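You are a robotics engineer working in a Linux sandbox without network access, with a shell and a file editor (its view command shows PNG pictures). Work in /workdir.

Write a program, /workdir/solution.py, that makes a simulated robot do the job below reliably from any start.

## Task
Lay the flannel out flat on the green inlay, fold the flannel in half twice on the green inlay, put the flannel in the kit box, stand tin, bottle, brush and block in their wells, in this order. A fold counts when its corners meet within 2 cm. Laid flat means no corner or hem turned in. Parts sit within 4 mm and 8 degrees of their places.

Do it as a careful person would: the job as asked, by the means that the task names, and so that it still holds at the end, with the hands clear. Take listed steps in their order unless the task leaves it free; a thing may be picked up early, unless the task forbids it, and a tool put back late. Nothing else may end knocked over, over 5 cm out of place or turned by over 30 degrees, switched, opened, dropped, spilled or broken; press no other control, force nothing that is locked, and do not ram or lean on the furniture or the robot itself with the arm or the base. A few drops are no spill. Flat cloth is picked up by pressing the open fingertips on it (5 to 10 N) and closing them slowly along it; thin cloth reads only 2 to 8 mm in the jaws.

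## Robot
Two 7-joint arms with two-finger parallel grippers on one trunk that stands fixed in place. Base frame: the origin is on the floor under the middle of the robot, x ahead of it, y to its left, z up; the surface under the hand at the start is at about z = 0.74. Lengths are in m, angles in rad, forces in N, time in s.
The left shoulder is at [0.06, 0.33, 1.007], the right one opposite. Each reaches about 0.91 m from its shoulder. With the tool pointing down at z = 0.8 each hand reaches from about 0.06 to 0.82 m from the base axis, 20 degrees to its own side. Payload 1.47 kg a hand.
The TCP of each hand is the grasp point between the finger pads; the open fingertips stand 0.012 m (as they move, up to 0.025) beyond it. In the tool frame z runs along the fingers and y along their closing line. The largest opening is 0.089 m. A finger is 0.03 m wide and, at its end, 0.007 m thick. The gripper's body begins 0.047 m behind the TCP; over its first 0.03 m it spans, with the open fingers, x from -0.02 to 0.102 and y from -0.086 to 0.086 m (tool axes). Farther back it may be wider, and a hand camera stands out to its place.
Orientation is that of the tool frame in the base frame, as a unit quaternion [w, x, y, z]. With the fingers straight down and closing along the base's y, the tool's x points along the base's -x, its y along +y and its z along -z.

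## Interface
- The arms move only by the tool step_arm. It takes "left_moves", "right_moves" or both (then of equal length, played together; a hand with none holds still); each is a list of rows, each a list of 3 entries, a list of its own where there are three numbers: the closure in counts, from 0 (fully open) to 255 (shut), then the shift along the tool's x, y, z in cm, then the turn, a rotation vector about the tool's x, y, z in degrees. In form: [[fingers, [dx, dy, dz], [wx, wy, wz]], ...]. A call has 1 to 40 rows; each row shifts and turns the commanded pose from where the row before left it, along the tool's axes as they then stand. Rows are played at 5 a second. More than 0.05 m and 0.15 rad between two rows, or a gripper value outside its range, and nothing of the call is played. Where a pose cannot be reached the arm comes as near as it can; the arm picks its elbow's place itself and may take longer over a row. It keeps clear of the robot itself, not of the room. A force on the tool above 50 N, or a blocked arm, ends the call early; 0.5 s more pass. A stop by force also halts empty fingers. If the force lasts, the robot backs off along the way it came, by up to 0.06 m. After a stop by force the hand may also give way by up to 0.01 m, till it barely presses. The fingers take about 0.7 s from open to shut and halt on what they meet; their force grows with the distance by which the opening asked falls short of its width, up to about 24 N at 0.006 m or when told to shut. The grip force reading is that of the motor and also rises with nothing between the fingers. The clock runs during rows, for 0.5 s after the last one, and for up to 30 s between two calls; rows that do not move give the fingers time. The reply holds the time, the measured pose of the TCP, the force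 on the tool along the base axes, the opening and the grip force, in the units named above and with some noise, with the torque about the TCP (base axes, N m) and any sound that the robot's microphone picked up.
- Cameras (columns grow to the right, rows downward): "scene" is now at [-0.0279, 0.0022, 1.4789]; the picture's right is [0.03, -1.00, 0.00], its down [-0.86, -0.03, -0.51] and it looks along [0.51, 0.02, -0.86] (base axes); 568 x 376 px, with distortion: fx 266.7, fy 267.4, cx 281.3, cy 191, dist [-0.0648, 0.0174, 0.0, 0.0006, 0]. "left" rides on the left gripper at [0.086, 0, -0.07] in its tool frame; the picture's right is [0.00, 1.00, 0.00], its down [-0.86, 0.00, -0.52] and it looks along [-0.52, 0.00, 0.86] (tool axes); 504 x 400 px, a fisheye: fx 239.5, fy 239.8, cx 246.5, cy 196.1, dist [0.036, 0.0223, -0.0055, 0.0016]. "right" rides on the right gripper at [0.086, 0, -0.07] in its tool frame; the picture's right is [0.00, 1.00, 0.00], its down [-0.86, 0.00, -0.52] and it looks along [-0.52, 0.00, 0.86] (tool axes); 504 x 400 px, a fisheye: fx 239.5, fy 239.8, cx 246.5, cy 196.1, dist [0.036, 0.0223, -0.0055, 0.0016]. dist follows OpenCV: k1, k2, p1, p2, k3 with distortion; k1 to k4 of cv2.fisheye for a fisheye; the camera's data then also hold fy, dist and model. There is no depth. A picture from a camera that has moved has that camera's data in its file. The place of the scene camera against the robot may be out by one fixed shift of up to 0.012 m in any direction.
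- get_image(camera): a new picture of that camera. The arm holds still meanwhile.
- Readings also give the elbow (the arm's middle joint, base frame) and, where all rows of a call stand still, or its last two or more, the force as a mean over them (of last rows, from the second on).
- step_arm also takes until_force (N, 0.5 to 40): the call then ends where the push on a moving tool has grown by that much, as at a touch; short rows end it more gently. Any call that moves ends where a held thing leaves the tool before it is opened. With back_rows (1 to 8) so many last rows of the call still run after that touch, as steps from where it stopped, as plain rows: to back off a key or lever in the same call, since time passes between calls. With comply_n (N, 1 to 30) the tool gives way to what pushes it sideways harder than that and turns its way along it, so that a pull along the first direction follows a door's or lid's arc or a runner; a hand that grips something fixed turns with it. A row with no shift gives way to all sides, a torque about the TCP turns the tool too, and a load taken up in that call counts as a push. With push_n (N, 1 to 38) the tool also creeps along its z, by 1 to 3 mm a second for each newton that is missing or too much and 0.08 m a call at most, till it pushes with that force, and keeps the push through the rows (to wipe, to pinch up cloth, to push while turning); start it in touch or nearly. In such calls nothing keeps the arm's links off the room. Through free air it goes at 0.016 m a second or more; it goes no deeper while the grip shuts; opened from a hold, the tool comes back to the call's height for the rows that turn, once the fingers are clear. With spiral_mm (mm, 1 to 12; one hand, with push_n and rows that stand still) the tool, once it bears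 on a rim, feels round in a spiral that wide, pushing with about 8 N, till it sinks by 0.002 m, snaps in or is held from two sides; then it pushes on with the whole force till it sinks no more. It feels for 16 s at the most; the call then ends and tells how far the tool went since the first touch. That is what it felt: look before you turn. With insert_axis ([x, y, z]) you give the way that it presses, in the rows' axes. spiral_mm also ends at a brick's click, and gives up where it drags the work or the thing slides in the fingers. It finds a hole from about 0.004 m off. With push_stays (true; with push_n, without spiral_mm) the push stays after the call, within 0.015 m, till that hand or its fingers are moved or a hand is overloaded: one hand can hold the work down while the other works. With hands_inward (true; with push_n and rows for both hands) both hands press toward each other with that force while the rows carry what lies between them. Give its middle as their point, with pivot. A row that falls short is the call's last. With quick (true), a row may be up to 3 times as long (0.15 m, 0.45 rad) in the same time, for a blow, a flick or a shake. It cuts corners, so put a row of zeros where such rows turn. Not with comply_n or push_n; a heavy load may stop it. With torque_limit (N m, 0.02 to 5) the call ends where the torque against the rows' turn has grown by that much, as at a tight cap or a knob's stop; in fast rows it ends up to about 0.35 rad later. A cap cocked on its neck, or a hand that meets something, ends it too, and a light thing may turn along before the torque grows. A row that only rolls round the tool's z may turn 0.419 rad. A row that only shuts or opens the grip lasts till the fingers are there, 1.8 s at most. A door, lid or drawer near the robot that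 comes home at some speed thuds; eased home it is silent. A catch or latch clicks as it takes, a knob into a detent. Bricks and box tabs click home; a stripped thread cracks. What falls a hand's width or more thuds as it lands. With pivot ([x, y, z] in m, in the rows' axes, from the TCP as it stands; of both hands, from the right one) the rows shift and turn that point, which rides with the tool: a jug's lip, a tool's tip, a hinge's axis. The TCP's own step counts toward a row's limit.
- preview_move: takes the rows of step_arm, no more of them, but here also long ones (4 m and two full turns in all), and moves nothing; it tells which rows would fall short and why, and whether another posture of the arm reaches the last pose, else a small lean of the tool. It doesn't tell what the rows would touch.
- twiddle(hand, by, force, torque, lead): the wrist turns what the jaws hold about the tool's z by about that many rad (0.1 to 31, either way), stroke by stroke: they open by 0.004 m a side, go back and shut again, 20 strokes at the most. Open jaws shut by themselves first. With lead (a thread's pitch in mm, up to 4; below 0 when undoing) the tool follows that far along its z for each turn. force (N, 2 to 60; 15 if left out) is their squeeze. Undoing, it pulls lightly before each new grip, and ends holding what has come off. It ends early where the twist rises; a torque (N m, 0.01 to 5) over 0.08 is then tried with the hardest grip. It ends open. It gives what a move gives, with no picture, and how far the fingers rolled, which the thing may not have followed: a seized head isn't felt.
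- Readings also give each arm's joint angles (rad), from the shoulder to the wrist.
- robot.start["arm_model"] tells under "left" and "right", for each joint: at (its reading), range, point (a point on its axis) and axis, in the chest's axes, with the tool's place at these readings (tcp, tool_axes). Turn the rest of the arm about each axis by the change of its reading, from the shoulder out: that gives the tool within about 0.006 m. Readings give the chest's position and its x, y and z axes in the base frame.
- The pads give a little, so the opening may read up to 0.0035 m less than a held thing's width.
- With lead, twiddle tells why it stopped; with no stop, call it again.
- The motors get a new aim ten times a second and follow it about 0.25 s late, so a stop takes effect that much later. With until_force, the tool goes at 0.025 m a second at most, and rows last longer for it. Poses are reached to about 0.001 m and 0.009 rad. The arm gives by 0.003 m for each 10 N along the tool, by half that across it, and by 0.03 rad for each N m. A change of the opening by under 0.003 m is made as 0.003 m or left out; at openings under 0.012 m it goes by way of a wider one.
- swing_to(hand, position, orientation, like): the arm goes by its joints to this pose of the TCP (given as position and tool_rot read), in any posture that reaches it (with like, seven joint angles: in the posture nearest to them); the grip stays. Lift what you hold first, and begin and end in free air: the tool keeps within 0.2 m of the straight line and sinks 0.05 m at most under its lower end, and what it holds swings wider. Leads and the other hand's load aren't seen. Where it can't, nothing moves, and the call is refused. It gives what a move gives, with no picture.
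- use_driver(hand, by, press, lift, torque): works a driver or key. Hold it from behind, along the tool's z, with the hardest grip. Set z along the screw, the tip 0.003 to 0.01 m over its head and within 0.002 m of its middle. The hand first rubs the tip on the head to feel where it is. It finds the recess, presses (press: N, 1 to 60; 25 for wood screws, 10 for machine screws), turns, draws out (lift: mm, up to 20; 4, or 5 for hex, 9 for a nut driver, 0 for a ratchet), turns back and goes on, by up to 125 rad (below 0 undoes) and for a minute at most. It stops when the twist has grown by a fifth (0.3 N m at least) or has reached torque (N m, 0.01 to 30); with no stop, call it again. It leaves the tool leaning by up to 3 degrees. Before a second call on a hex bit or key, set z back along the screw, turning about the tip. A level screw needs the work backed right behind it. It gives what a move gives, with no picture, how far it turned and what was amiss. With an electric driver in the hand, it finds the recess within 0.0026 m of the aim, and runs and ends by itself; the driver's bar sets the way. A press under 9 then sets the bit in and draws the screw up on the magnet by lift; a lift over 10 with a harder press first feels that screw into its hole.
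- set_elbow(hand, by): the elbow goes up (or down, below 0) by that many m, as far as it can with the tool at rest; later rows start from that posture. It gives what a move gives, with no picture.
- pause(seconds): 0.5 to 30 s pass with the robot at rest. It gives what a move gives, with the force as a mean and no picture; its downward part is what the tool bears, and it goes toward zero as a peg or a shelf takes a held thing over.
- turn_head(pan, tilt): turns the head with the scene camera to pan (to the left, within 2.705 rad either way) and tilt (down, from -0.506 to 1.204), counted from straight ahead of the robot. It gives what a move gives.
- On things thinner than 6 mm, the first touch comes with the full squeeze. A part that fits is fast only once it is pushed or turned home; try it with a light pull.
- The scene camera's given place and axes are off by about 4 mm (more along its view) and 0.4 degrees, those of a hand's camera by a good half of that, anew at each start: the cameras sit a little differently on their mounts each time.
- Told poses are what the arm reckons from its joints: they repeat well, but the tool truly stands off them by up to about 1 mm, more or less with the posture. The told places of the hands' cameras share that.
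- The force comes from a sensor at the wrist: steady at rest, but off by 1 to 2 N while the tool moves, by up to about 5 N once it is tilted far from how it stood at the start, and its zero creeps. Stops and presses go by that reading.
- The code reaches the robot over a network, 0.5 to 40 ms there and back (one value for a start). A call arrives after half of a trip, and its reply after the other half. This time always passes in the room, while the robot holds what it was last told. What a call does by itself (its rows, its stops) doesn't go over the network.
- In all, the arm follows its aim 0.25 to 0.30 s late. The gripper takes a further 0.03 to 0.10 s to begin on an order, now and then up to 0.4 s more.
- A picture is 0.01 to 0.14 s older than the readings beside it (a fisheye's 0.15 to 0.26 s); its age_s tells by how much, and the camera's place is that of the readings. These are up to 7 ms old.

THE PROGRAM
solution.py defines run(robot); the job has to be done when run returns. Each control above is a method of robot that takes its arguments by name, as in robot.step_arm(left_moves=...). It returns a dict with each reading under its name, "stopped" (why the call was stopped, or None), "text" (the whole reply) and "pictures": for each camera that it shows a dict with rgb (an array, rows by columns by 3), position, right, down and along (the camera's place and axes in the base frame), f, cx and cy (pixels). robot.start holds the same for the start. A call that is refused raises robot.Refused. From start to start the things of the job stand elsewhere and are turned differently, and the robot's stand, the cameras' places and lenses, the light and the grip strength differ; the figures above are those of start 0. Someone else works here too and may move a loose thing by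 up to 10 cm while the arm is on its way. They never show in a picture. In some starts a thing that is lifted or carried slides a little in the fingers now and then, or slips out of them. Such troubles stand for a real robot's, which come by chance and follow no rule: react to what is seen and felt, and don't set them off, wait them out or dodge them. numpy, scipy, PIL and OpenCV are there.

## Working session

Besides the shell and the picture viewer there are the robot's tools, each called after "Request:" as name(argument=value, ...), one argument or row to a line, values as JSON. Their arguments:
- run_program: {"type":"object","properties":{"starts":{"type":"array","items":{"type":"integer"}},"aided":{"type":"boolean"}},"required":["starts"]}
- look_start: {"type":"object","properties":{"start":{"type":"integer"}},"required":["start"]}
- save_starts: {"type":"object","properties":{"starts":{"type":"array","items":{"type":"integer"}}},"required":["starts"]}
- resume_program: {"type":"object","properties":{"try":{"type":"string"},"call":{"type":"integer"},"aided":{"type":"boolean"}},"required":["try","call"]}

Start 0 reads:
t: 0.0
left_position: [0.3876, 0.0573, 1.0599]
left_tool_rot: [0.001, 0.0, 1.0, -0.001]
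left_force: [0.0, 0.0, 0.0]
left_wrist_torque: [0.0, 0.0, 0.0]
left_gripper_width: 0.0887
left_finger_force: 0.0
left_joint angles: [0.637, -0.182, 0.052, 1.97, 0.009, 1.351, -2.456]
left_elbow: [0.0571, 0.3291, 1.3049]
right_position: [0.3857, -0.2556, 1.0872]
right_tool_rot: [0.0, -0.001, 1.0, 0.0]
right_force: [0.0, 0.0, 0.0]
right_wrist_torque: [0.0, 0.0, 0.0]
right_gripper_width: 0.0887
right_finger_force: 0.0
right_joint angles: [1.199, -0.684, -0.665, 2.135, -0.401, 1.578, -2.492]
right_elbow: [0.035, -0.4848, 1.2599]
chest position: [-0.0001, -0.0002, 1.007]
chest axes: [[1.0, 0.0004, 0.0], [-0.0004, 1.0, 0.0], [0.0, 0.0, 1.0]]
head pan, tilt: [0.03, 1.037]
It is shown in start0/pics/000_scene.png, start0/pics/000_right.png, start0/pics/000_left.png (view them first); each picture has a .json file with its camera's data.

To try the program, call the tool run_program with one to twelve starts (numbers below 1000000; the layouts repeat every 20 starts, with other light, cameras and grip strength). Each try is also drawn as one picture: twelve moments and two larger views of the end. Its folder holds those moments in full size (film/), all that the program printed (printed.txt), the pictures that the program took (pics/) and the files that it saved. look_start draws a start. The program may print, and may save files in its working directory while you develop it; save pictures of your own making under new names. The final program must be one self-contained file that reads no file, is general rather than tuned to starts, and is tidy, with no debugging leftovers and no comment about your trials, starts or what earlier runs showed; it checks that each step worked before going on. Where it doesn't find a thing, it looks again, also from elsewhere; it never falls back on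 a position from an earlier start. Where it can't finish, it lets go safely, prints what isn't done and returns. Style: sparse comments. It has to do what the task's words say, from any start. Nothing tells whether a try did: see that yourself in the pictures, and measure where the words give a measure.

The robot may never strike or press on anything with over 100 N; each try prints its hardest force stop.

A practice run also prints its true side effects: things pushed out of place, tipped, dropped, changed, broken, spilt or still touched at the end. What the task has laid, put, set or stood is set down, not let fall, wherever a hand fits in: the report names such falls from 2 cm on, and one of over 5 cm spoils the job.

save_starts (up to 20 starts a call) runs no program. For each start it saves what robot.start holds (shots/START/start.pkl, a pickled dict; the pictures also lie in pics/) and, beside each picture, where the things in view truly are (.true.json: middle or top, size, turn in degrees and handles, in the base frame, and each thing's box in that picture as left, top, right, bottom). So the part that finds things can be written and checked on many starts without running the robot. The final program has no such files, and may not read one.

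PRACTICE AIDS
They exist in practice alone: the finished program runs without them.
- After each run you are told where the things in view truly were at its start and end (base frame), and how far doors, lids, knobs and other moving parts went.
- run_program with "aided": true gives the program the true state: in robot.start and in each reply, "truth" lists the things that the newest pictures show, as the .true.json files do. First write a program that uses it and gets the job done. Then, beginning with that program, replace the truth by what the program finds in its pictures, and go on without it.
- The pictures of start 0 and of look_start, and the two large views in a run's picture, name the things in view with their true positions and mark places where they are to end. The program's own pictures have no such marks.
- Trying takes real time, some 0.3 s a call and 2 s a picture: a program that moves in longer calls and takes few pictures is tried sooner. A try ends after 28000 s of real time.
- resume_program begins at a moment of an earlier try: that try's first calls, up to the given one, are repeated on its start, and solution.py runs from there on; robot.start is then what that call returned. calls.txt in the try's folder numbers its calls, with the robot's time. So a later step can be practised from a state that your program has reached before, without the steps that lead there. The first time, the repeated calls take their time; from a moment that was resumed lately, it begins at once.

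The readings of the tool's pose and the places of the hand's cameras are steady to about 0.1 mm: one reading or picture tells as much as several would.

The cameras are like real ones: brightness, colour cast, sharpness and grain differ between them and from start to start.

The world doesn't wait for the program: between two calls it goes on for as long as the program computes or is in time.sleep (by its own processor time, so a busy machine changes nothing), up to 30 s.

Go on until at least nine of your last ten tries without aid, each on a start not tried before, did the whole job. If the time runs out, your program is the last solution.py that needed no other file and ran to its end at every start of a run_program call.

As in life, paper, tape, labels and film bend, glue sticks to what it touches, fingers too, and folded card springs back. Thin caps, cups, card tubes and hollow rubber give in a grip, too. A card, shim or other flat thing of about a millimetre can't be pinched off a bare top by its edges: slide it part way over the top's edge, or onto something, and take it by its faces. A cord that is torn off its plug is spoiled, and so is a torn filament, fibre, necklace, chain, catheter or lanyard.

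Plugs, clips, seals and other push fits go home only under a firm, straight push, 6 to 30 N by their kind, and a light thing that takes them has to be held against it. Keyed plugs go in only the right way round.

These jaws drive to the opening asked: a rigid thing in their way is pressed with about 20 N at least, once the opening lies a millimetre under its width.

```bash
cd /workdir; ls -laR . | head -50; nproc; free -g; python3 -c "import numpy, scipy, cv2, PIL, sys; print(sys.version, numpy.__version__, scipy.__version__, cv2.__version__)"; pip list 2>/dev/null
```

```text
.:
total 16
drwxr-xr-x  4 agent agent 4096 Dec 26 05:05 .
drwxr-xr-x 22 root  root  4096 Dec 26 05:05 ..
drwxr-xr-x  2 agent agent 4096 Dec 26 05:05 pics
drwxr-xr-x  3 agent agent 4096 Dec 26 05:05 start0

./pics:
total 8
drwxr-xr-x 2 agent agent 4096 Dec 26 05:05 .
drwxr-xr-x 4 agent agent 4096 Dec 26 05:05 ..

./start0:
total 12
drwxr-xr-x 3 agent agent 4096 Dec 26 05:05 .
drwxr-xr-x 4 agent agent 4096 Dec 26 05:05 ..
drwxr-xr-x 2 agent agent 4096 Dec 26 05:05 pics

./start0/pics:
total 860
drwxr-xr-x 2 agent agent   4096 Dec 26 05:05 .
drwxr-xr-x 3 agent agent   4096 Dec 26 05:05 ..
-rw-r--r-- 1 agent agent    269 Jan  1  1970 000_left.json
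-rw-r--r-- 1 agent agent 307224 Jan  1  1970 000_left.png
-rw-r--r-- 1 agent agent    270 Jan  1  1970 000_right.json
-rw-r--r-- 1 agent agent 290811 Jan  1  1970 000_right.png
-rw-r--r-- 1 agent agent    274 Jan  1  1970 000_scene.json
-rw-r--r-- 1 agent agent 255163 Jan  1  1970 000_scene.png
2
               total        used        free      shared  buff/cache   available
Mem:               3           0           3           0           0           3
Swap:              0           0           0
3.13.15 (main, Aug  5 2026, 12:25:43) [GCC 15.3.0] 2.3.5 1.16.1 4.12.0
```

View /workdir/start0/pics/000_scene.png

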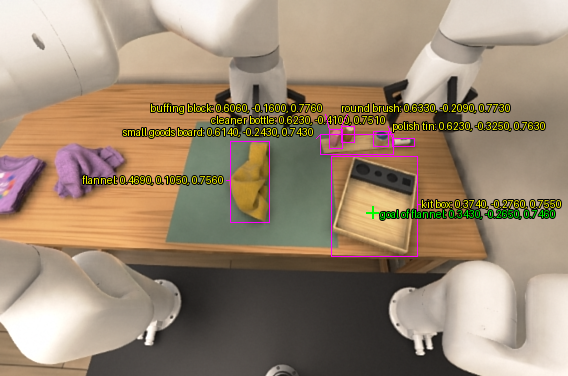

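View /workdir/start0/pics/000_left.png

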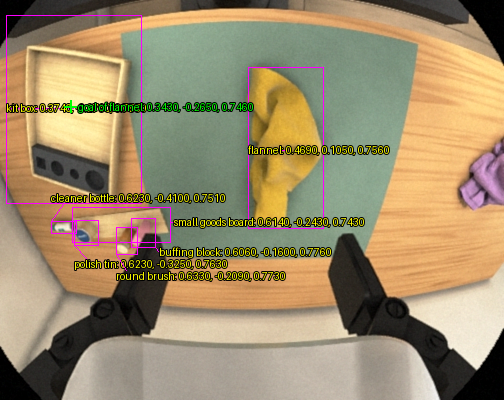

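View /workdir/start0/pics/000_right.png

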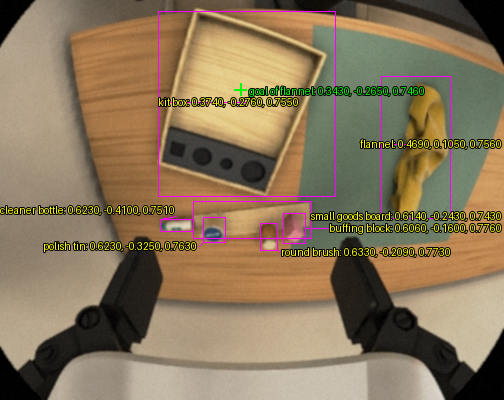

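Request:
save_starts(
  starts=[0,1,2,3,4,5,6,7,8,9,10,11,12,13,14,15,16,17,18,19],
)

```text
shots/0: start.pkl, pics/000_scene.true.json, pics/000_right.true.json, pics/000_left.true.json
shots/1: start.pkl, pics/000_scene.true.json, pics/000_right.true.json, pics/000_left.true.json
shots/2: start.pkl, pics/000_scene.true.json, pics/000_right.true.json, pics/000_left.true.json
shots/3: start.pkl, pics/000_scene.true.json, pics/000_right.true.json, pics/000_left.true.json
shots/4: start.pkl, pics/000_scene.true.json, pics/000_right.true.json, pics/000_left.true.json
shots/5: start.pkl, pics/000_scene.true.json, pics/000_right.true.json, pics/000_left.true.json
shots/6: start.pkl, pics/000_scene.true.json, pics/000_right.true.json, pics/000_left.true.json
shots/7: start.pkl, pics/000_scene.true.json, pics/000_right.true.json, pics/000_left.true.json
shots/8: start.pkl, pics/000_scene.true.json, pics/000_right.true.json, pics/000_left.true.json
shots/9: start.pkl, pics/000_scene.true.json, pics/000_right.true.json, pics/000_left.true.json
shots/10: start.pkl, pics/000_scene.true.json, pics/000_right.true.json, pics/000_left.true.json
shots/11: start.pkl, pics/000_scene.true.json, pics/000_right.true.json, pics/000_left.true.json
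shots/12: start.pkl, pics/000_scene.true.json, pics/000_right.true.json, pics/000_left.true.json
shots/13: start.pkl, pics/000_scene.true.json, pics/000_right.true.json, pics/000_left.true.json
shots/14: start.pkl, pics/000_scene.true.json, pics/000_right.true.json, pics/000_left.true.json
shots/15: start.pkl, pics/000_scene.true.json, pics/000_right.true.json, pics/000_left.true.json
shots/16: start.pkl, pics/000_scene.true.json, pics/000_right.true.json, pics/000_left.true.json
shots/17: start.pkl, pics/000_scene.true.json, pics/000_right.true.json, pics/000_left.true.json
shots/18: start.pkl, pics/000_scene.true.json, pics/000_right.true.json, pics/000_left.true.json
shots/19: start.pkl, pics/000_scene.true.json, pics/000_right.true.json, pics/000_left.true.json
```

```bash
cd /workdir; cat start0/pics/*.json; ls -R shots | head -40
```

```text
{"position": [0.3017, 0.0565, 1.1295], "right": [0.0004, 1.0, -0.0007], "down": [0.8548, -0.0, 0.5188], "along": [0.5188, -0.0009, -0.8548], "f": 239.5, "cx": 246.5, "cy": 196.1, "fy": 239.8, "dist": [0.036, 0.0223, -0.0055, 0.0016], "model": "fisheye", "age_s": 0.235}{"position": [0.3009, -0.2552, 1.1568], "right": [-0.0013, 1.0, 0.0002], "down": [0.8555, 0.001, 0.5178], "along": [0.5178, 0.0009, -0.8555], "f": 239.5, "cx": 246.5, "cy": 196.1, "fy": 239.8, "dist": [0.036, 0.0223, -0.0055, 0.0016], "model": "fisheye", "age_s": 0.206}{"position": [-0.0279, 0.0022, 1.4789], "right": [0.0296, -0.9996, 0.0], "down": [-0.8599, -0.0255, -0.5098], "along": [0.5095, 0.0151, -0.8603], "f": 266.7, "cx": 281.3, "cy": 191.0, "fy": 267.4, "dist": [-0.0648, 0.0174, 0.0, 0.0006, 0], "model": "radial", "age_s": 0.042}shots:
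0
1
10
11
12
13
14
15
16
17
18
19
2
3
4
5
6
7
8
9

shots/0:
pics
start.pkl

shots/0/pics:
000_left.json
000_left.png
000_left.true.json
000_right.json
000_right.png
000_right.true.json
000_scene.json
000_scene.png
000_scene.true.json

shots/1:
pics
start.pkl
```

```bash
cd /workdir; cat shots/0/pics/000_scene.true.json; echo; python3 -c "
import pickle
d=pickle.load(open('shots/0/start.pkl','rb'))
for k,v in d.items():
    if k=='pictures':
        for c,p in v.items(): print(c,{a:(b if a!='rgb' else b.shape) for a,b in p.items()})
    else: print(k,':',v)
"
python3 -c "
import cv2,numpy as np
for cam in ['scene','left','right']:
  for j in range(2):
    ims=[cv2.imread(f'shots/{i}/pics/000_{cam}.png') for i in range(j*10,j*10+10)]
    ims+= [ims[0]*0]*2
    for i,im in enumerate(ims): cv2.putText(im,str(j*10+i),(5,25),0,0.9,(0,0,255),2)
    cv2.imwrite(f'/tmp/m_{cam}{j}.png',np.vstack([np.hstack(ims[r*3:r*3+3]) for r in range(4)]))
"
```

```text
{"time_s": 0.0, "things": [{"name": "flannel", "centre": [0.469, 0.105, 0.756], "corners": [[0.334, 0.135, 0.751], [0.302, 0.063, 0.741], [0.567, 0.068, 0.785], [0.599, 0.119, 0.752]], "top_z": 0.788, "own_corners": [[0.581, 0.131, 0.741], [0.478, 0.104, 0.74], [0.302, 0.063, 0.741], [0.522, 0.137, 0.749]], "lies_open": 0.26, "box": [230, 141, 269, 222]}, {"name": "green inlay", "top": [0.47, 0.1, 0.74], "size": [0.5, 0.48], "yaw": -90.0}, {"name": "kit box", "top": [0.343, -0.265, 0.746], "size": [0.2, 0.194], "yaw": -109.0}, {"name": "kit box", "centre": [0.374, -0.276, 0.755], "size": [0.212, 0.272, 0.03], "yaw": -109.0, "tilt": 0, "foot_top_z": [0.74, 0.77], "box": [331, 156, 417, 256]}, {"name": "polish tin", "centre": [0.623, -0.325, 0.763], "size": [0.045, 0.045, 0.034], "yaw": 105.0, "tilt": 0, "foot_top_z": [0.746, 0.78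], "box": [373, 131, 388, 146]}, {"name": "cleaner bottle", "centre": [0.623, -0.41, 0.751], "size": [0.022, 0.022, 0.072], "yaw": -173.0, "tilt": 90, "foot_top_z": [0.738, 0.763], "box": [392, 138, 414, 146]}, {"name": "round brush", "centre": [0.633, -0.209, 0.773], "size": [0.034, 0.034, 0.054], "yaw": 112.0, "tilt": 0, "foot_top_z": [0.746, 0.8], "box": [341, 126, 354, 142]}, {"name": "buffing block", "centre": [0.606, -0.16, 0.776], "size": [0.025, 0.025, 0.06], "yaw": -126.0, "tilt": 0, "foot_top_z": [0.746, 0.806], "box": [329, 129, 342, 148]}, {"name": "small goods board", "centre": [0.614, -0.243, 0.743], "size": [0.25, 0.064, 0.006], "yaw": -82.0, "tilt": 0, "foot_top_z": [0.74, 0.746], "box": [320, 134, 393, 154]}]}
stopped : None
text : t: 0.0
left_position: [0.3876, 0.0573, 1.0599]
left_tool_rot: [0.001, 0.0, 1.0, -0.001]
left_force: [0.0, 0.0, 0.0]
left_wrist_torque: [0.0, 0.0, 0.0]
left_gripper_width: 0.0887
left_finger_force: 0.0
left_joint angles: [0.637, -0.182, 0.052, 1.97, 0.009, 1.351, -2.456]
left_elbow: [0.0571, 0.3291, 1.3049]
right_position: [0.3857, -0.2556, 1.0872]
right_tool_rot: [0.0, -0.001, 1.0, 0.0]
right_force: [0.0, 0.0, 0.0]
right_wrist_torque: [0.0, 0.0, 0.0]
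right_gripper_width: 0.0887
right_finger_force: 0.0
right_joint angles: [1.199, -0.684, -0.665, 2.135, -0.401, 1.578, -2.492]
right_elbow: [0.035, -0.4848, 1.2599]
chest position: [-0.0001, -0.0002, 1.007]
chest axes: [[1.0, 0.0004, 0.0], [-0.0004, 1.0, 0.0], [0.0, 0.0, 1.0]]
head pan, tilt: [0.03, 1.037]
t : 0.0
left_position : [0.3876, 0.0573, 1.0599]
left_tool_rot : [0.001, 0.0, 1.0, -0.001]
left_force : [0.0, 0.0, 0.0]
left_wrist_torque : [0.0, 0.0, 0.0]
left_gripper_width : 0.0887
left_finger_force : 0.0
left_joint angles : [0.637, -0.182, 0.052, 1.97, 0.009, 1.351, -2.456]
left_elbow : [0.0571, 0.3291, 1.3049]
right_position : [0.3857, -0.2556, 1.0872]
right_tool_rot : [0.0, -0.001, 1.0, 0.0]
right_force : [0.0, 0.0, 0.0]
right_wrist_torque : [0.0, 0.0, 0.0]
right_gripper_width : 0.0887
right_finger_force : 0.0
right_joint angles : [1.199, -0.684, -0.665, 2.135, -0.401, 1.578, -2.492]
right_elbow : [0.035, -0.4848, 1.2599]
chest position : [-0.0001, -0.0002, 1.007]
chest axes : [[1.0, 0.0004, 0.0], [-0.0004, 1.0, 0.0], [0.0, 0.0, 1.0]]
head pan, tilt : [0.03, 1.037]
scene {'position': array([-0.0279,  0.0022,  1.4789]), 'right': array([ 0.0296, -0.9996,  0.    ]), 'down': array([-0.8599, -0.0255, -0.5098]), 'along': array([ 0.5095,  0.0151, -0.8603]), 'f': 266.7, 'cx': 281.3, 'cy': 191.0, 'fy': 267.4, 'dist': array([-0.0648,  0.0174,  0.    ,  0.0006,  0.    ]), 'model': 'radial', 'age_s': 0.042, 'rgb': (376, 568, 3)}
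right {'position': array([ 0.3009, -0.2552,  1.1568]), 'right': array([-1.3e-03,  1.0e+00,  2.0e-04]), 'down': array([0.8555, 0.001 , 0.5178]), 'along': array([ 0.5178,  0.0009, -0.8555]), 'f': 239.5, 'cx': 246.5, 'cy': 196.1, 'fy': 239.8, 'dist': array([ 0.036 ,  0.0223, -0.0055,  0.0016]), 'model': 'fisheye', 'age_s': 0.206, 'rgb': (400, 504, 3)}
left {'position': array([0.3017, 0.0565, 1.1295]), 'right': array([ 4.e-04,  1.e+00, -7.e-04]), 'down': array([ 0.8548, -0.    ,  0.5188]), 'along': array([ 0.5188, -0.0009, -0.8548]), 'f': 239.5, 'cx': 246.5, 'cy': 196.1, 'fy': 239.8, 'dist': array([ 0.036 ,  0.0223, -0.0055,  0.0016]), 'model': 'fisheye', 'age_s': 0.235, 'rgb': (400, 504, 3)}
arm_model : {'left': {'at': [0.63635, -0.18221, 0.05288, 1.96995, 0.0096, 1.35123, -2.4562], 'range': [[-3.05433, 3.05433], [-2.02458, 2.05949], [-3.05433, 3.05433], [-0.05236, 3.15905], [-3.05433, 3.05433], [-1.65806, 3.10669], [-3.05433, 3.05433]], 'point': [[0.06, 0.33, 0.0], [0.06, 0.33, 0.0], [0.0173, 0.3615, 0.2882], [0.0571, 0.3287, 0.2976], [0.3283, 0.1056, 0.2995], [0.3283, 0.1056, 0.2995], [0.3873, 0.0573, 0.2027]], 'axis': [[0.0, 0.0, -1.0], [0.5942, 0.8043, 0.0], [0.1457, -0.1077, -0.9834], [0.6352, 0.7723, 0.0096], [-0.7555, 0.6187, 0.2156], [0.6337, 0.7736, 0.0003], [-0.0019, 0.0012, 1.0]], 'slides': [False, False, False, False, False, False, False], 'tcp': [0.3876, 0.0571, 0.0529], 'tool_axes': [[-1.0, 0.0008, -0.0019], [0.0008, 1.0, -0.0012], [0.0019, -0.0012, -1.0]]}, 'right': {'at': [1.19974, -0.68469, -0.66549, 2.13367, -0.40125, 1.57795, -2.49216], 'range': [[-3.05433, 3.05433], [-2.02458, 2.05949], [-3.05433, 3.05433], [-0.05236, 3.15905], [-3.05433, 3.05433], [-1.65806, 3.10669], [-3.05433, 3.05433]], 'point': [[0.06, -0.33, 0.0], [0.06, -0.33, 0.0], [-0.0072, -0.5027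, 0.227], [0.0346, -0.4846, 0.2531], [0.3251, -0.3017, 0.327], [0.3251, -0.3017, 0.327], [0.3856, -0.2556, 0.23]], 'axis': [[0.0, 0.0, 1.0], [-0.932, 0.3625, 0.0], [-0.2293, -0.5894, 0.7746], [-0.5597, 0.7309, 0.3905], [0.7958, 0.6055, 0.0074], [-0.6055, 0.7958, -0.0002], [0.0003, 0.0, -1.0]], 'slides': [False, False, False, False, False, False, False], 'tcp': [0.3857, -0.2556, 0.0802], 'tool_axes': [[-1.0, -0.0009, -0.0003], [-0.0009, 1.0, 0.0], [0.0003, 0.0, -1.0]]}}
```

View /tmp/m_scene0.png

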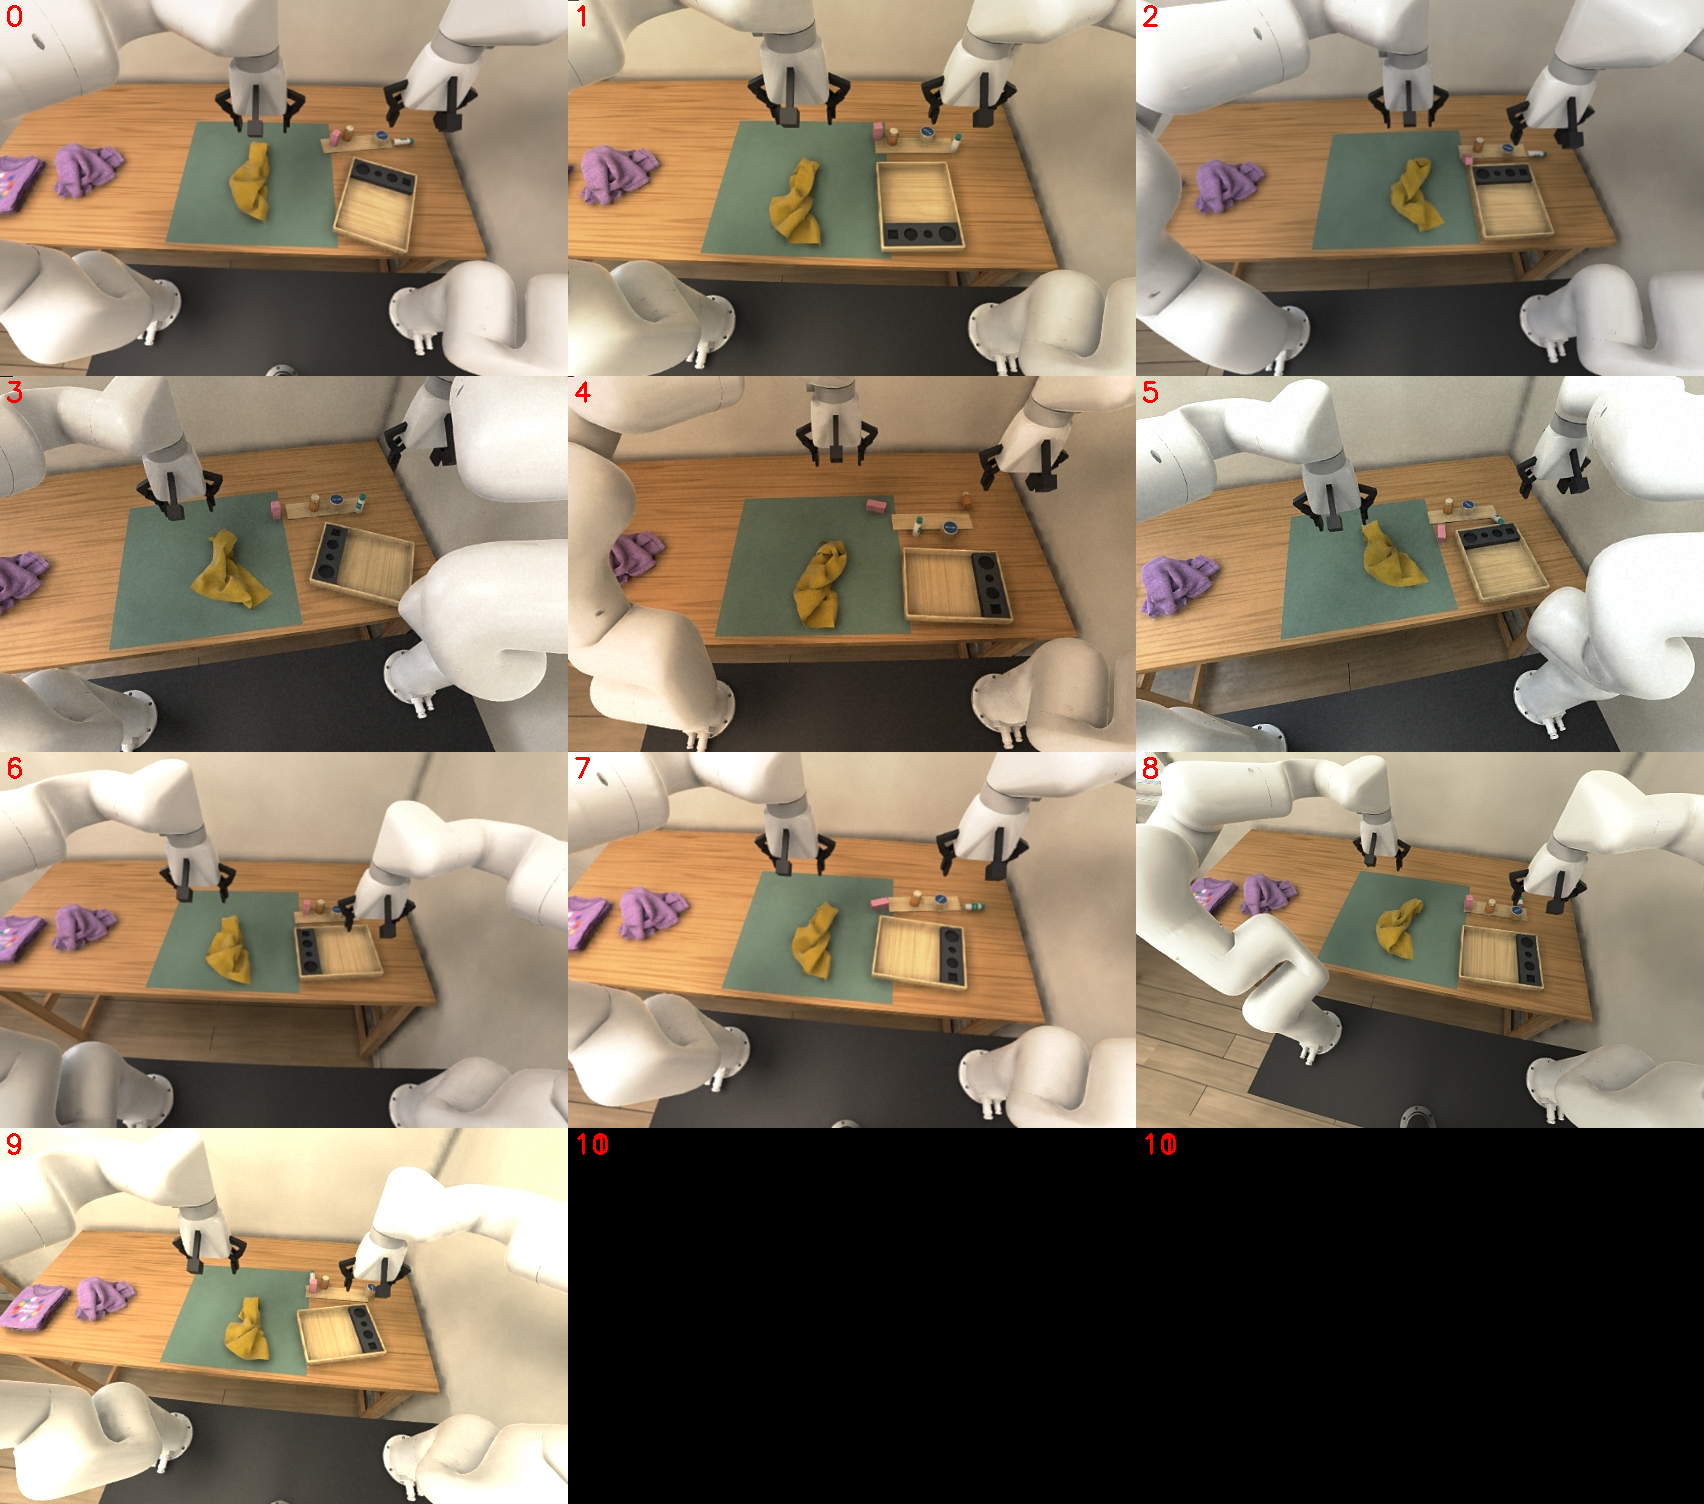

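View /tmp/m_scene1.png

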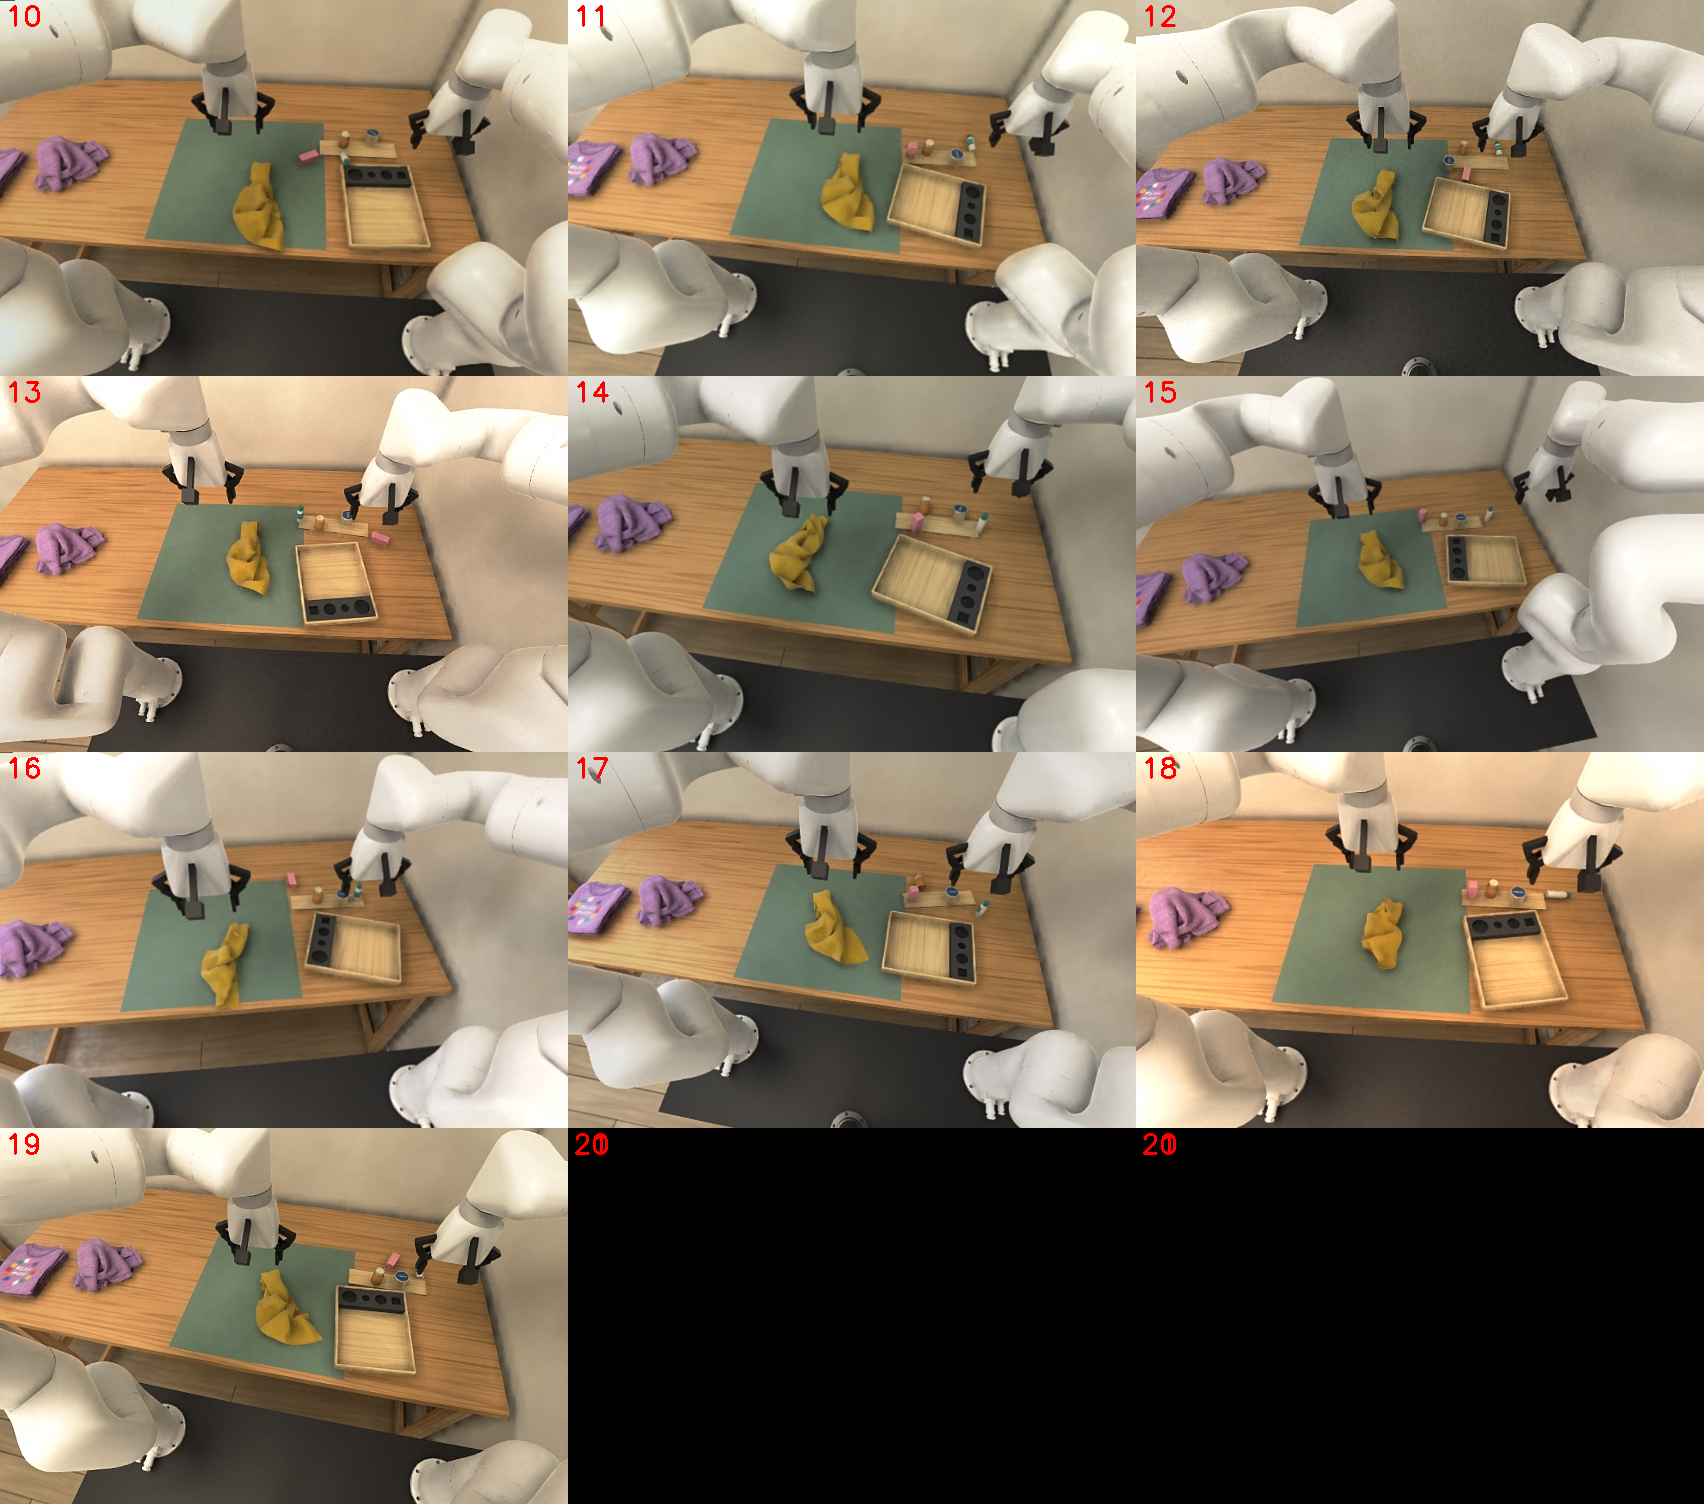

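```bash
cd /workdir; python3 -c "
import json
for i in range(20):
    T={}
    for cam in ['scene','left','right']:
        for t in json.load(open(f'shots/{i}/pics/000_{cam}.true.json'))['things']:
            T.setdefault((t['name'],'top' in t),t)
    print('==',i)
    for k,t in T.items():
        if t['name']=='flannel': print(' fl',t['own_corners'],t['top_z'],t['lies_open'])
        elif t['name']=='kit box' and 'top' in t: continue
        else: print(' ',t['name'][-6:],t.get('centre',t.get('top')),t['size'] if i<2 or t['name'] in('green inlay',) and i<4 else '',t['yaw'],t.get('tilt',''))
"
```

```text
== 0
 fl [[0.581, 0.131, 0.741], [0.478, 0.104, 0.74], [0.302, 0.063, 0.741], [0.522, 0.137, 0.749]] 0.788 0.26
   inlay [0.47, 0.1, 0.74] [0.5, 0.48] -90.0 
  it box [0.374, -0.276, 0.755] [0.212, 0.272, 0.03] -109.0 0
  sh tin [0.623, -0.325, 0.763] [0.045, 0.045, 0.034] 105.0 0
  bottle [0.623, -0.41, 0.751] [0.022, 0.022, 0.072] -173.0 90
   brush [0.633, -0.209, 0.773] [0.034, 0.034, 0.054] 112.0 0
   block [0.606, -0.16, 0.776] [0.025, 0.025, 0.06] -126.0 0
   board [0.614, -0.243, 0.743] [0.25, 0.064, 0.006] -82.0 0
== 1
 fl [[0.519, 0.179, 0.741], [0.415, 0.157, 0.741], [0.26, 0.087, 0.741], [0.404, 0.235, 0.741]] 0.782 0.26
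   inlay [0.47, 0.15, 0.74] [0.5, 0.48] -90.0 
  it box [0.386, -0.175, 0.755] [0.212, 0.272, 0.03] 92.0 0
  sh tin [0.634, -0.228, 0.763] [0.045, 0.045, 0.034] 42.0 0
  bottle [0.584, -0.308, 0.782] [0.022, 0.022, 0.072] 58.0 0
   brush [0.615, -0.119, 0.773] [0.034, 0.034, 0.054] -27.0 0
   block [0.632, -0.071, 0.776] [0.025, 0.025, 0.06] 8.0 0
   board [0.606, -0.189, 0.743] [0.25, 0.064, 0.006] -88.0 0
== 2
 fl [[0.618, -0.016, 0.742], [0.493, -0.021, 0.741], [0.353, -0.102, 0.741], [0.458, 0.07, 0.741]] 0.779 0.28
   inlay [0.52, 0.05, 0.74] [0.5, 0.48] -90.0 
  it box [0.424, -0.314, 0.755]  -89.0 0
  sh tin [0.621, -0.355, 0.763]  -112.0 0
  bottle [0.616, -0.471, 0.751]  -3.0 90
   brush [0.646, -0.253, 0.773]  -109.0 0
   block [0.586, -0.203, 0.767]  92.0 55
   board [0.64, -0.31, 0.743]  -90.0 0
== 3
 fl [[0.535, 0.14, 0.748], [0.467, 0.081, 0.74], [0.329, -0.033, 0.741], [0.382, 0.193, 0.741]] 0.803 0.28
   inlay [0.47, 0.15, 0.74] [0.5, 0.48] -90.0 
  it box [0.38, -0.304, 0.755]  -25.0 0
  sh tin [0.608, -0.277, 0.763]  -91.0 0
  bottle [0.577, -0.347, 0.782]  173.0 0
   brush [0.608, -0.205, 0.773]  -91.0 0
   block [0.597, -0.08, 0.77]  -178.0 0
   board [0.608, -0.241, 0.743]  -91.0 0
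== 4
 fl [[0.509, 0.09, 0.752], [0.406, 0.073, 0.74], [0.253, 0.061, 0.741], [0.433, 0.121, 0.747]] 0.789 0.27
   inlay [0.47, 0.1, 0.74]  -90.0 
  it box [0.361, -0.28, 0.755]  176.0 0
  sh tin [0.542, -0.3, 0.76]  -94.0 10
  bottle [0.544, -0.203, 0.776]  0.0 0
   brush [0.667, -0.386, 0.757]  -93.0 90
   block [0.65, -0.088, 0.752]  164.0 90
   board [0.59, -0.26, 0.743]  -90.0 0
== 5
 fl [[0.679, 0.05, 0.741], [0.576, 0.007, 0.741], [0.438, -0.137, 0.741], [0.609, 0.041, 0.742]] 0.794 0.3
   inlay [0.57, 0.05, 0.74]  -90.0 
  it box [0.469, -0.371, 0.755]  -89.0 0
  sh tin [0.704, -0.337, 0.763]  31.0 0
  bottle [0.629, -0.424, 0.766]  43.0 60
   brush [0.716, -0.267, 0.773]  93.0 0
   block [0.612, -0.218, 0.752]  -102.0 90
   board [0.696, -0.318, 0.743]  -93.0 0
== 6
 fl [[0.664, 0.249, 0.741], [0.554, 0.23, 0.741], [0.406, 0.108, 0.741], [0.604, 0.249, 0.762]] 0.797 0.29
   inlay [0.62, 0.2, 0.74]  -90.0 
  it box [0.54, -0.176, 0.755]  5.0 0
  sh tin [0.721, -0.193, 0.763]  -84.0 0
  bottle [0.751, -0.273, 0.782]  -163.0 0
   brush [0.74, -0.13, 0.773]  84.0 0
   block [0.731, -0.077, 0.776]  -7.0 0
   board [0.717, -0.158, 0.743]  -84.0 0
== 7
 fl [[0.543, 0.164, 0.741], [0.435, 0.138, 0.741], [0.283, 0.102, 0.741], [0.439, 0.207, 0.741]] 0.788 0.25
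   inlay [0.47, 0.15, 0.74]  -90.0 
  it box [0.4, -0.179, 0.755]  175.0 0
  sh tin [0.594, -0.255, 0.763]  -42.0 0
  bottle [0.598, -0.379, 0.751]  -172.0 90
   brush [0.594, -0.171, 0.773]  -83.0 0
   block [0.576, -0.051, 0.752]  109.0 90
   board [0.598, -0.207, 0.743]  -83.0 0
== 8
 fl [[0.61, 0.185, 0.741], [0.507, 0.177, 0.741], [0.357, 0.114, 0.741], [0.549, 0.271, 0.741]] 0.783 0.3
   inlay [0.52, 0.2, 0.74]  -90.0 
  it box [0.425, -0.179, 0.755]  -177.0 0
  sh tin [0.626, -0.235, 0.763]  130.0 0
  bottle [0.721, -0.258, 0.751]  -88.0 90
   brush [0.633, -0.134, 0.773]  -20.0 0
   block [0.63, -0.048, 0.776]  11.0 0
   board [0.644, -0.16, 0.743]  -88.0 0
== 9
 fl [[0.557, 0.209, 0.741], [0.467, 0.186, 0.741], [0.318, 0.086, 0.741], [0.462, 0.243, 0.741]] 0.785 0.29
   inlay [0.52, 0.2, 0.74]  -90.0 
  it box [0.449, -0.158, 0.755]  -167.0 0
  sh tin [0.657, -0.292, 0.762]  2.0 15
  bottle [0.714, -0.059, 0.751]  91.0 90
   brush [0.669, -0.108, 0.773]  -78.0 0
   block [0.64, -0.06, 0.776]  -90.0 0
   board [0.64, -0.16, 0.743]  -90.0 0
== 10
 fl [[0.538, 0.131, 0.741], [0.437, 0.096, 0.74], [0.265, 0.011, 0.741], [0.469, 0.142, 0.741]] 0.79 0.29
   inlay [0.52, 0.15, 0.74]  -90.0 
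  it box [0.423, -0.258, 0.755]  -88.0 0
  sh tin [0.683, -0.258, 0.761]  31.0 12
  bottle [0.578, -0.162, 0.767]  -46.0 60
   brush [0.651, -0.161, 0.773]  -169.0 0
   block [0.587, -0.048, 0.752]  43.0 90
   board [0.64, -0.21, 0.743]  -90.0 0
== 11
 fl [[0.536, 0.112, 0.741], [0.43, 0.108, 0.741], [0.288, -0.005, 0.741], [0.454, 0.14, 0.741]] 0.778 0.31
   inlay [0.47, 0.15, 0.74]  -90.0 
  it box [0.395, -0.212, 0.755]  168.0 0
  sh tin [0.576, -0.28, 0.763]  9.0 0
  bottle [0.656, -0.347, 0.751]  -87.0 90
   brush [0.597, -0.185, 0.773]  -55.0 0
   block [0.577, -0.129, 0.776]  -87.0 0
   board [0.582, -0.229, 0.743]  -87.0 0
== 12
 fl [[0.516, 0.167, 0.741], [0.432, 0.135, 0.741], [0.255, 0.083, 0.741], [0.426, 0.242, 0.741]] 0.788 0.3
   inlay [0.47, 0.15, 0.74]  -90.0 
  it box [0.363, -0.155, 0.755]  167.0 0
  sh tin [0.566, -0.096, 0.763]  -178.0 0
  bottle [0.658, -0.305, 0.751]  -89.0 90
   brush [0.64, -0.157, 0.77]  175.0 12
   block [0.519, -0.16, 0.752]  164.0 90
   board [0.59, -0.21, 0.743]  -90.0 0
== 13
 fl [[0.59, 0.177, 0.741], [0.493, 0.136, 0.741], [0.321, 0.068, 0.741], [0.536, 0.181, 0.743]] 0.789 0.28
   inlay [0.47, 0.2, 0.74]  -90.0 
  it box [0.38, -0.141, 0.755]  97.0 0
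  sh tin [0.637, -0.204, 0.763]  172.0 0
  bottle [0.631, -0.034, 0.782]  -97.0 0
   brush [0.6, -0.102, 0.773]  -19.0 0
   block [0.556, -0.313, 0.752]  156.0 90
   board [0.615, -0.157, 0.743]  -97.0 0
== 14
 fl [[0.626, 0.231, 0.743], [0.5, 0.22, 0.741], [0.358, 0.161, 0.741], [0.535, 0.275, 0.745]] 0.798 0.26
   inlay [0.52, 0.2, 0.74]  -90.0 
  it box [0.435, -0.143, 0.755]  163.0 0
  sh tin [0.689, -0.223, 0.761]  162.0 12
  bottle [0.636, -0.279, 0.782]  87.0 0
   brush [0.693, -0.114, 0.77]  77.0 15
   block [0.616, -0.092, 0.776]  37.0 0
   board [0.645, -0.158, 0.743]  -91.0 0
== 15
 fl [[0.613, 0.136, 0.741], [0.526, 0.082, 0.74], [0.368, -0.017, 0.741], [0.559, 0.121, 0.774]] 0.792 0.27
   inlay [0.52, 0.1, 0.74]  -90.0 
  it box [0.443, -0.318, 0.755]  -10.0 0
  sh tin [0.642, -0.278, 0.763]  -93.0 0
  bottle [0.646, -0.397, 0.776]  82.0 0
   brush [0.645, -0.206, 0.773]  -93.0 0
   block [0.675, -0.127, 0.776]  -138.0 0
   board [0.644, -0.242, 0.743]  -93.0 0
== 16
 fl [[0.597, 0.106, 0.741], [0.492, 0.089, 0.74], [0.314, 0.075, 0.741], [0.514, 0.169, 0.741]] 0.786 0.26
   inlay [0.57, 0.15, 0.74]  -90.0 
  it box [0.477, -0.276, 0.755]  -17.0 0
  sh tin [0.676, -0.28, 0.763]  -107.0 0
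  bottle [0.678, -0.333, 0.782]  -92.0 0
   brush [0.683, -0.197, 0.773]  -92.0 0
   block [0.788, -0.12, 0.752]  -87.0 90
   board [0.682, -0.233, 0.743]  -92.0 0
== 17
 fl [[0.544, 0.224, 0.741], [0.467, 0.155, 0.741], [0.346, 0.001, 0.741], [0.444, 0.224, 0.741]] 0.787 0.3
   inlay [0.47, 0.15, 0.74]  -90.0 
  it box [0.41, -0.178, 0.755]  177.0 0
  sh tin [0.623, -0.252, 0.763]  -78.0 0
  bottle [0.567, -0.35, 0.776]  133.0 0
   brush [0.671, -0.147, 0.757]  103.0 90
   block [0.594, -0.119, 0.776]  -78.0 0
   board [0.615, -0.216, 0.743]  -78.0 0
== 18
 fl [[0.554, 0.159, 0.741], [0.449, 0.142, 0.741], [0.331, 0.103, 0.766], [0.503, 0.139, 0.782]] 0.791 0.19
   inlay [0.47, 0.15, 0.74]  -90.0 
  it box [0.387, -0.211, 0.755]  -81.0 0
  sh tin [0.59, -0.246, 0.763]  -90.0 0
  bottle [0.613, -0.379, 0.751]  0.0 90
   brush [0.604, -0.171, 0.773]  -18.0 0
   block [0.59, -0.11, 0.776]  -90.0 0
   board [0.59, -0.21, 0.743]  -90.0 0
== 19
 fl [[0.559, 0.2, 0.741], [0.465, 0.146, 0.741], [0.39, -0.029, 0.741], [0.486, 0.185, 0.741]] 0.782 0.3
   inlay [0.52, 0.15, 0.74]  -90.0 
  it box [0.447, -0.163, 0.755]  -85.0 0
  sh tin [0.64, -0.246, 0.763]  -90.0 0
  bottle [0.708, -0.315, 0.751]  -90.0 90
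   brush [0.63, -0.172, 0.773]  149.0 0
   block [0.729, -0.226, 0.752]  -113.0 90
   board [0.64, -0.21, 0.743]  -90.0 0
```

```bash
mkdir -p /workdir/dev && cd /workdir && cat > dev/base.py <<'EOF'
import time, pickle
import numpy as np, cv2
from scipy.spatial.transform import Rotation as Rot
DOWN = np.array([[-1.,0,0],[0,1,0],[0,0,-1]])
def Rz(a): return Rot.from_euler('z',a,degrees=True).as_matrix()
def Ry(a): return Rot.from_euler('y',a,degrees=True).as_matrix()
def Rx(a): return Rot.from_euler('x',a,degrees=True).as_matrix()
def tool(yaw=0,pitch=0,roll=0): return Rz(yaw)@DOWN@Ry(pitch)@Rx(roll)
class B:
    def __init__(s,robot):
        s.r=robot; s.last=robot.start; s.g={'left':0,'right':0}; s.n=0
    def pose(s,h):
        q=s.last[h+'_tool_rot']
        return np.array(s.last[h+'_position'],float),Rot.from_quat([q[1],q[2],q[3],q[0]]).as_matrix()
    def rows(s,h,path):
        p,R=s.pose(h); out=[]
        for q,S,g in path:
            out.append([int(round(g)),(R.T@(q-p)*100).tolist(),Rot.from_matrix(R.T@S).as_rotvec(degrees=True).tolist()])
            p,R=q,S
        return out
    def call(s,name,**k):
        t=time.time(); r=getattr(s.r,name)(**k); 
        if 'left_position' in r: s.last=r
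        s.n+=1
        print(s.n,name,'t=%s'%r.get('t'),'real %.1f'%(time.time()-t),r.get('stopped'),list(r.get('pictures',{})),flush=True)
        return r
    def go(s,step=0.04,turn=0.13,hold=0,nmin=1,**k):
        tg={h:k.pop(h) for h in ('left','right') if h in k}
        n=nmin;P={}
        for h,(q,S,*g) in tg.items():
            p,R=s.pose(h); q=p if q is None else np.array(q,float); S=R if S is None else S
            w=Rot.from_matrix(R.T@S).as_rotvec()
            n=max(n,int(np.ceil(np.linalg.norm(q-p)/step)),int(np.ceil(np.linalg.norm(w)/turn)))
            P[h]=(p,R,q,w,s.g[h],g[0] if g else s.g[h])
        rows={}
        for h,(p,R,q,w,g0,g1) in P.items():
            path=[(p+(q-p)*u,R@Rot.from_rotvec(w*u).as_matrix(),g0+(g1-g0)*u) for u in list(np.arange(1,n+1)/n)+[1]*hold]
            rows[h]=s.rows(h,path); s.g[h]=g1
        for i in range(0,n+hold,40):
            r=s.call('step_arm',**{h+'_moves':v[i:i+40] for h,v in rows.items()},**k)
            if r['stopped']: break
        return r
    def show(s,h):
        l=s.last; print('   ',h,l[h+'_position'],l[h+'_tool_rot'],'F',l[h+'_force'],'w',l[h+'_gripper_width'],'ff',l[h+'_finger_force'],l[h+'_joint angles'])
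    def pic(s,cam,name=None):
        r=s.call('get_image',camera=cam); p=r['pictures'][cam]
        if name: pickle.dump({k:v for k,v in r.items()},open(name+'.pkl','wb'))
        return p
    def truth(s,name):
        t=s.last.get('truth')
        if isinstance(t,dict): t=t['things']
        for x in t or []:
            if x['name']==name: return x
EOF
cat > dev/e1.py <<'EOF'
def run(robot):
    b=B(robot)
    print(robot.start.keys()); print(dir(robot))
    r=b.go(left=([0.47,0.10,0.92],tool(0,-15)),right=([0.60,-0.20,0.90],tool(0,0)))
    print(r['text']); print(r.keys()); print(r.get('truth'))
    b.pic('left','a');r=b.call('get_image',camera='right'); print(r['text'],r.keys())
    b.go(right=([0.60,-0.38,0.85],tool(0,0))); b.show('right')
    b.pic('right','b')
    b.go(right=([0.60,-0.18,0.86],tool(0,0))); b.show('right')
    b.pic('right','c')
    b.go(right=([0.48,-0.31,0.84],tool(0,-10))); b.show('right')
    b.pic('right','d')
    for g in (60,120,160,200,220,240,255):
        b.go(right=(None,None,g),hold=2); b.show('right')
    b.pic('right','e')
    b.pic('scene','f')
    r=b.call('pause',seconds=5)
    print(r['text'])
EOF
cat dev/base.py dev/e1.py > solution.py
```

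```text
(no output)
```

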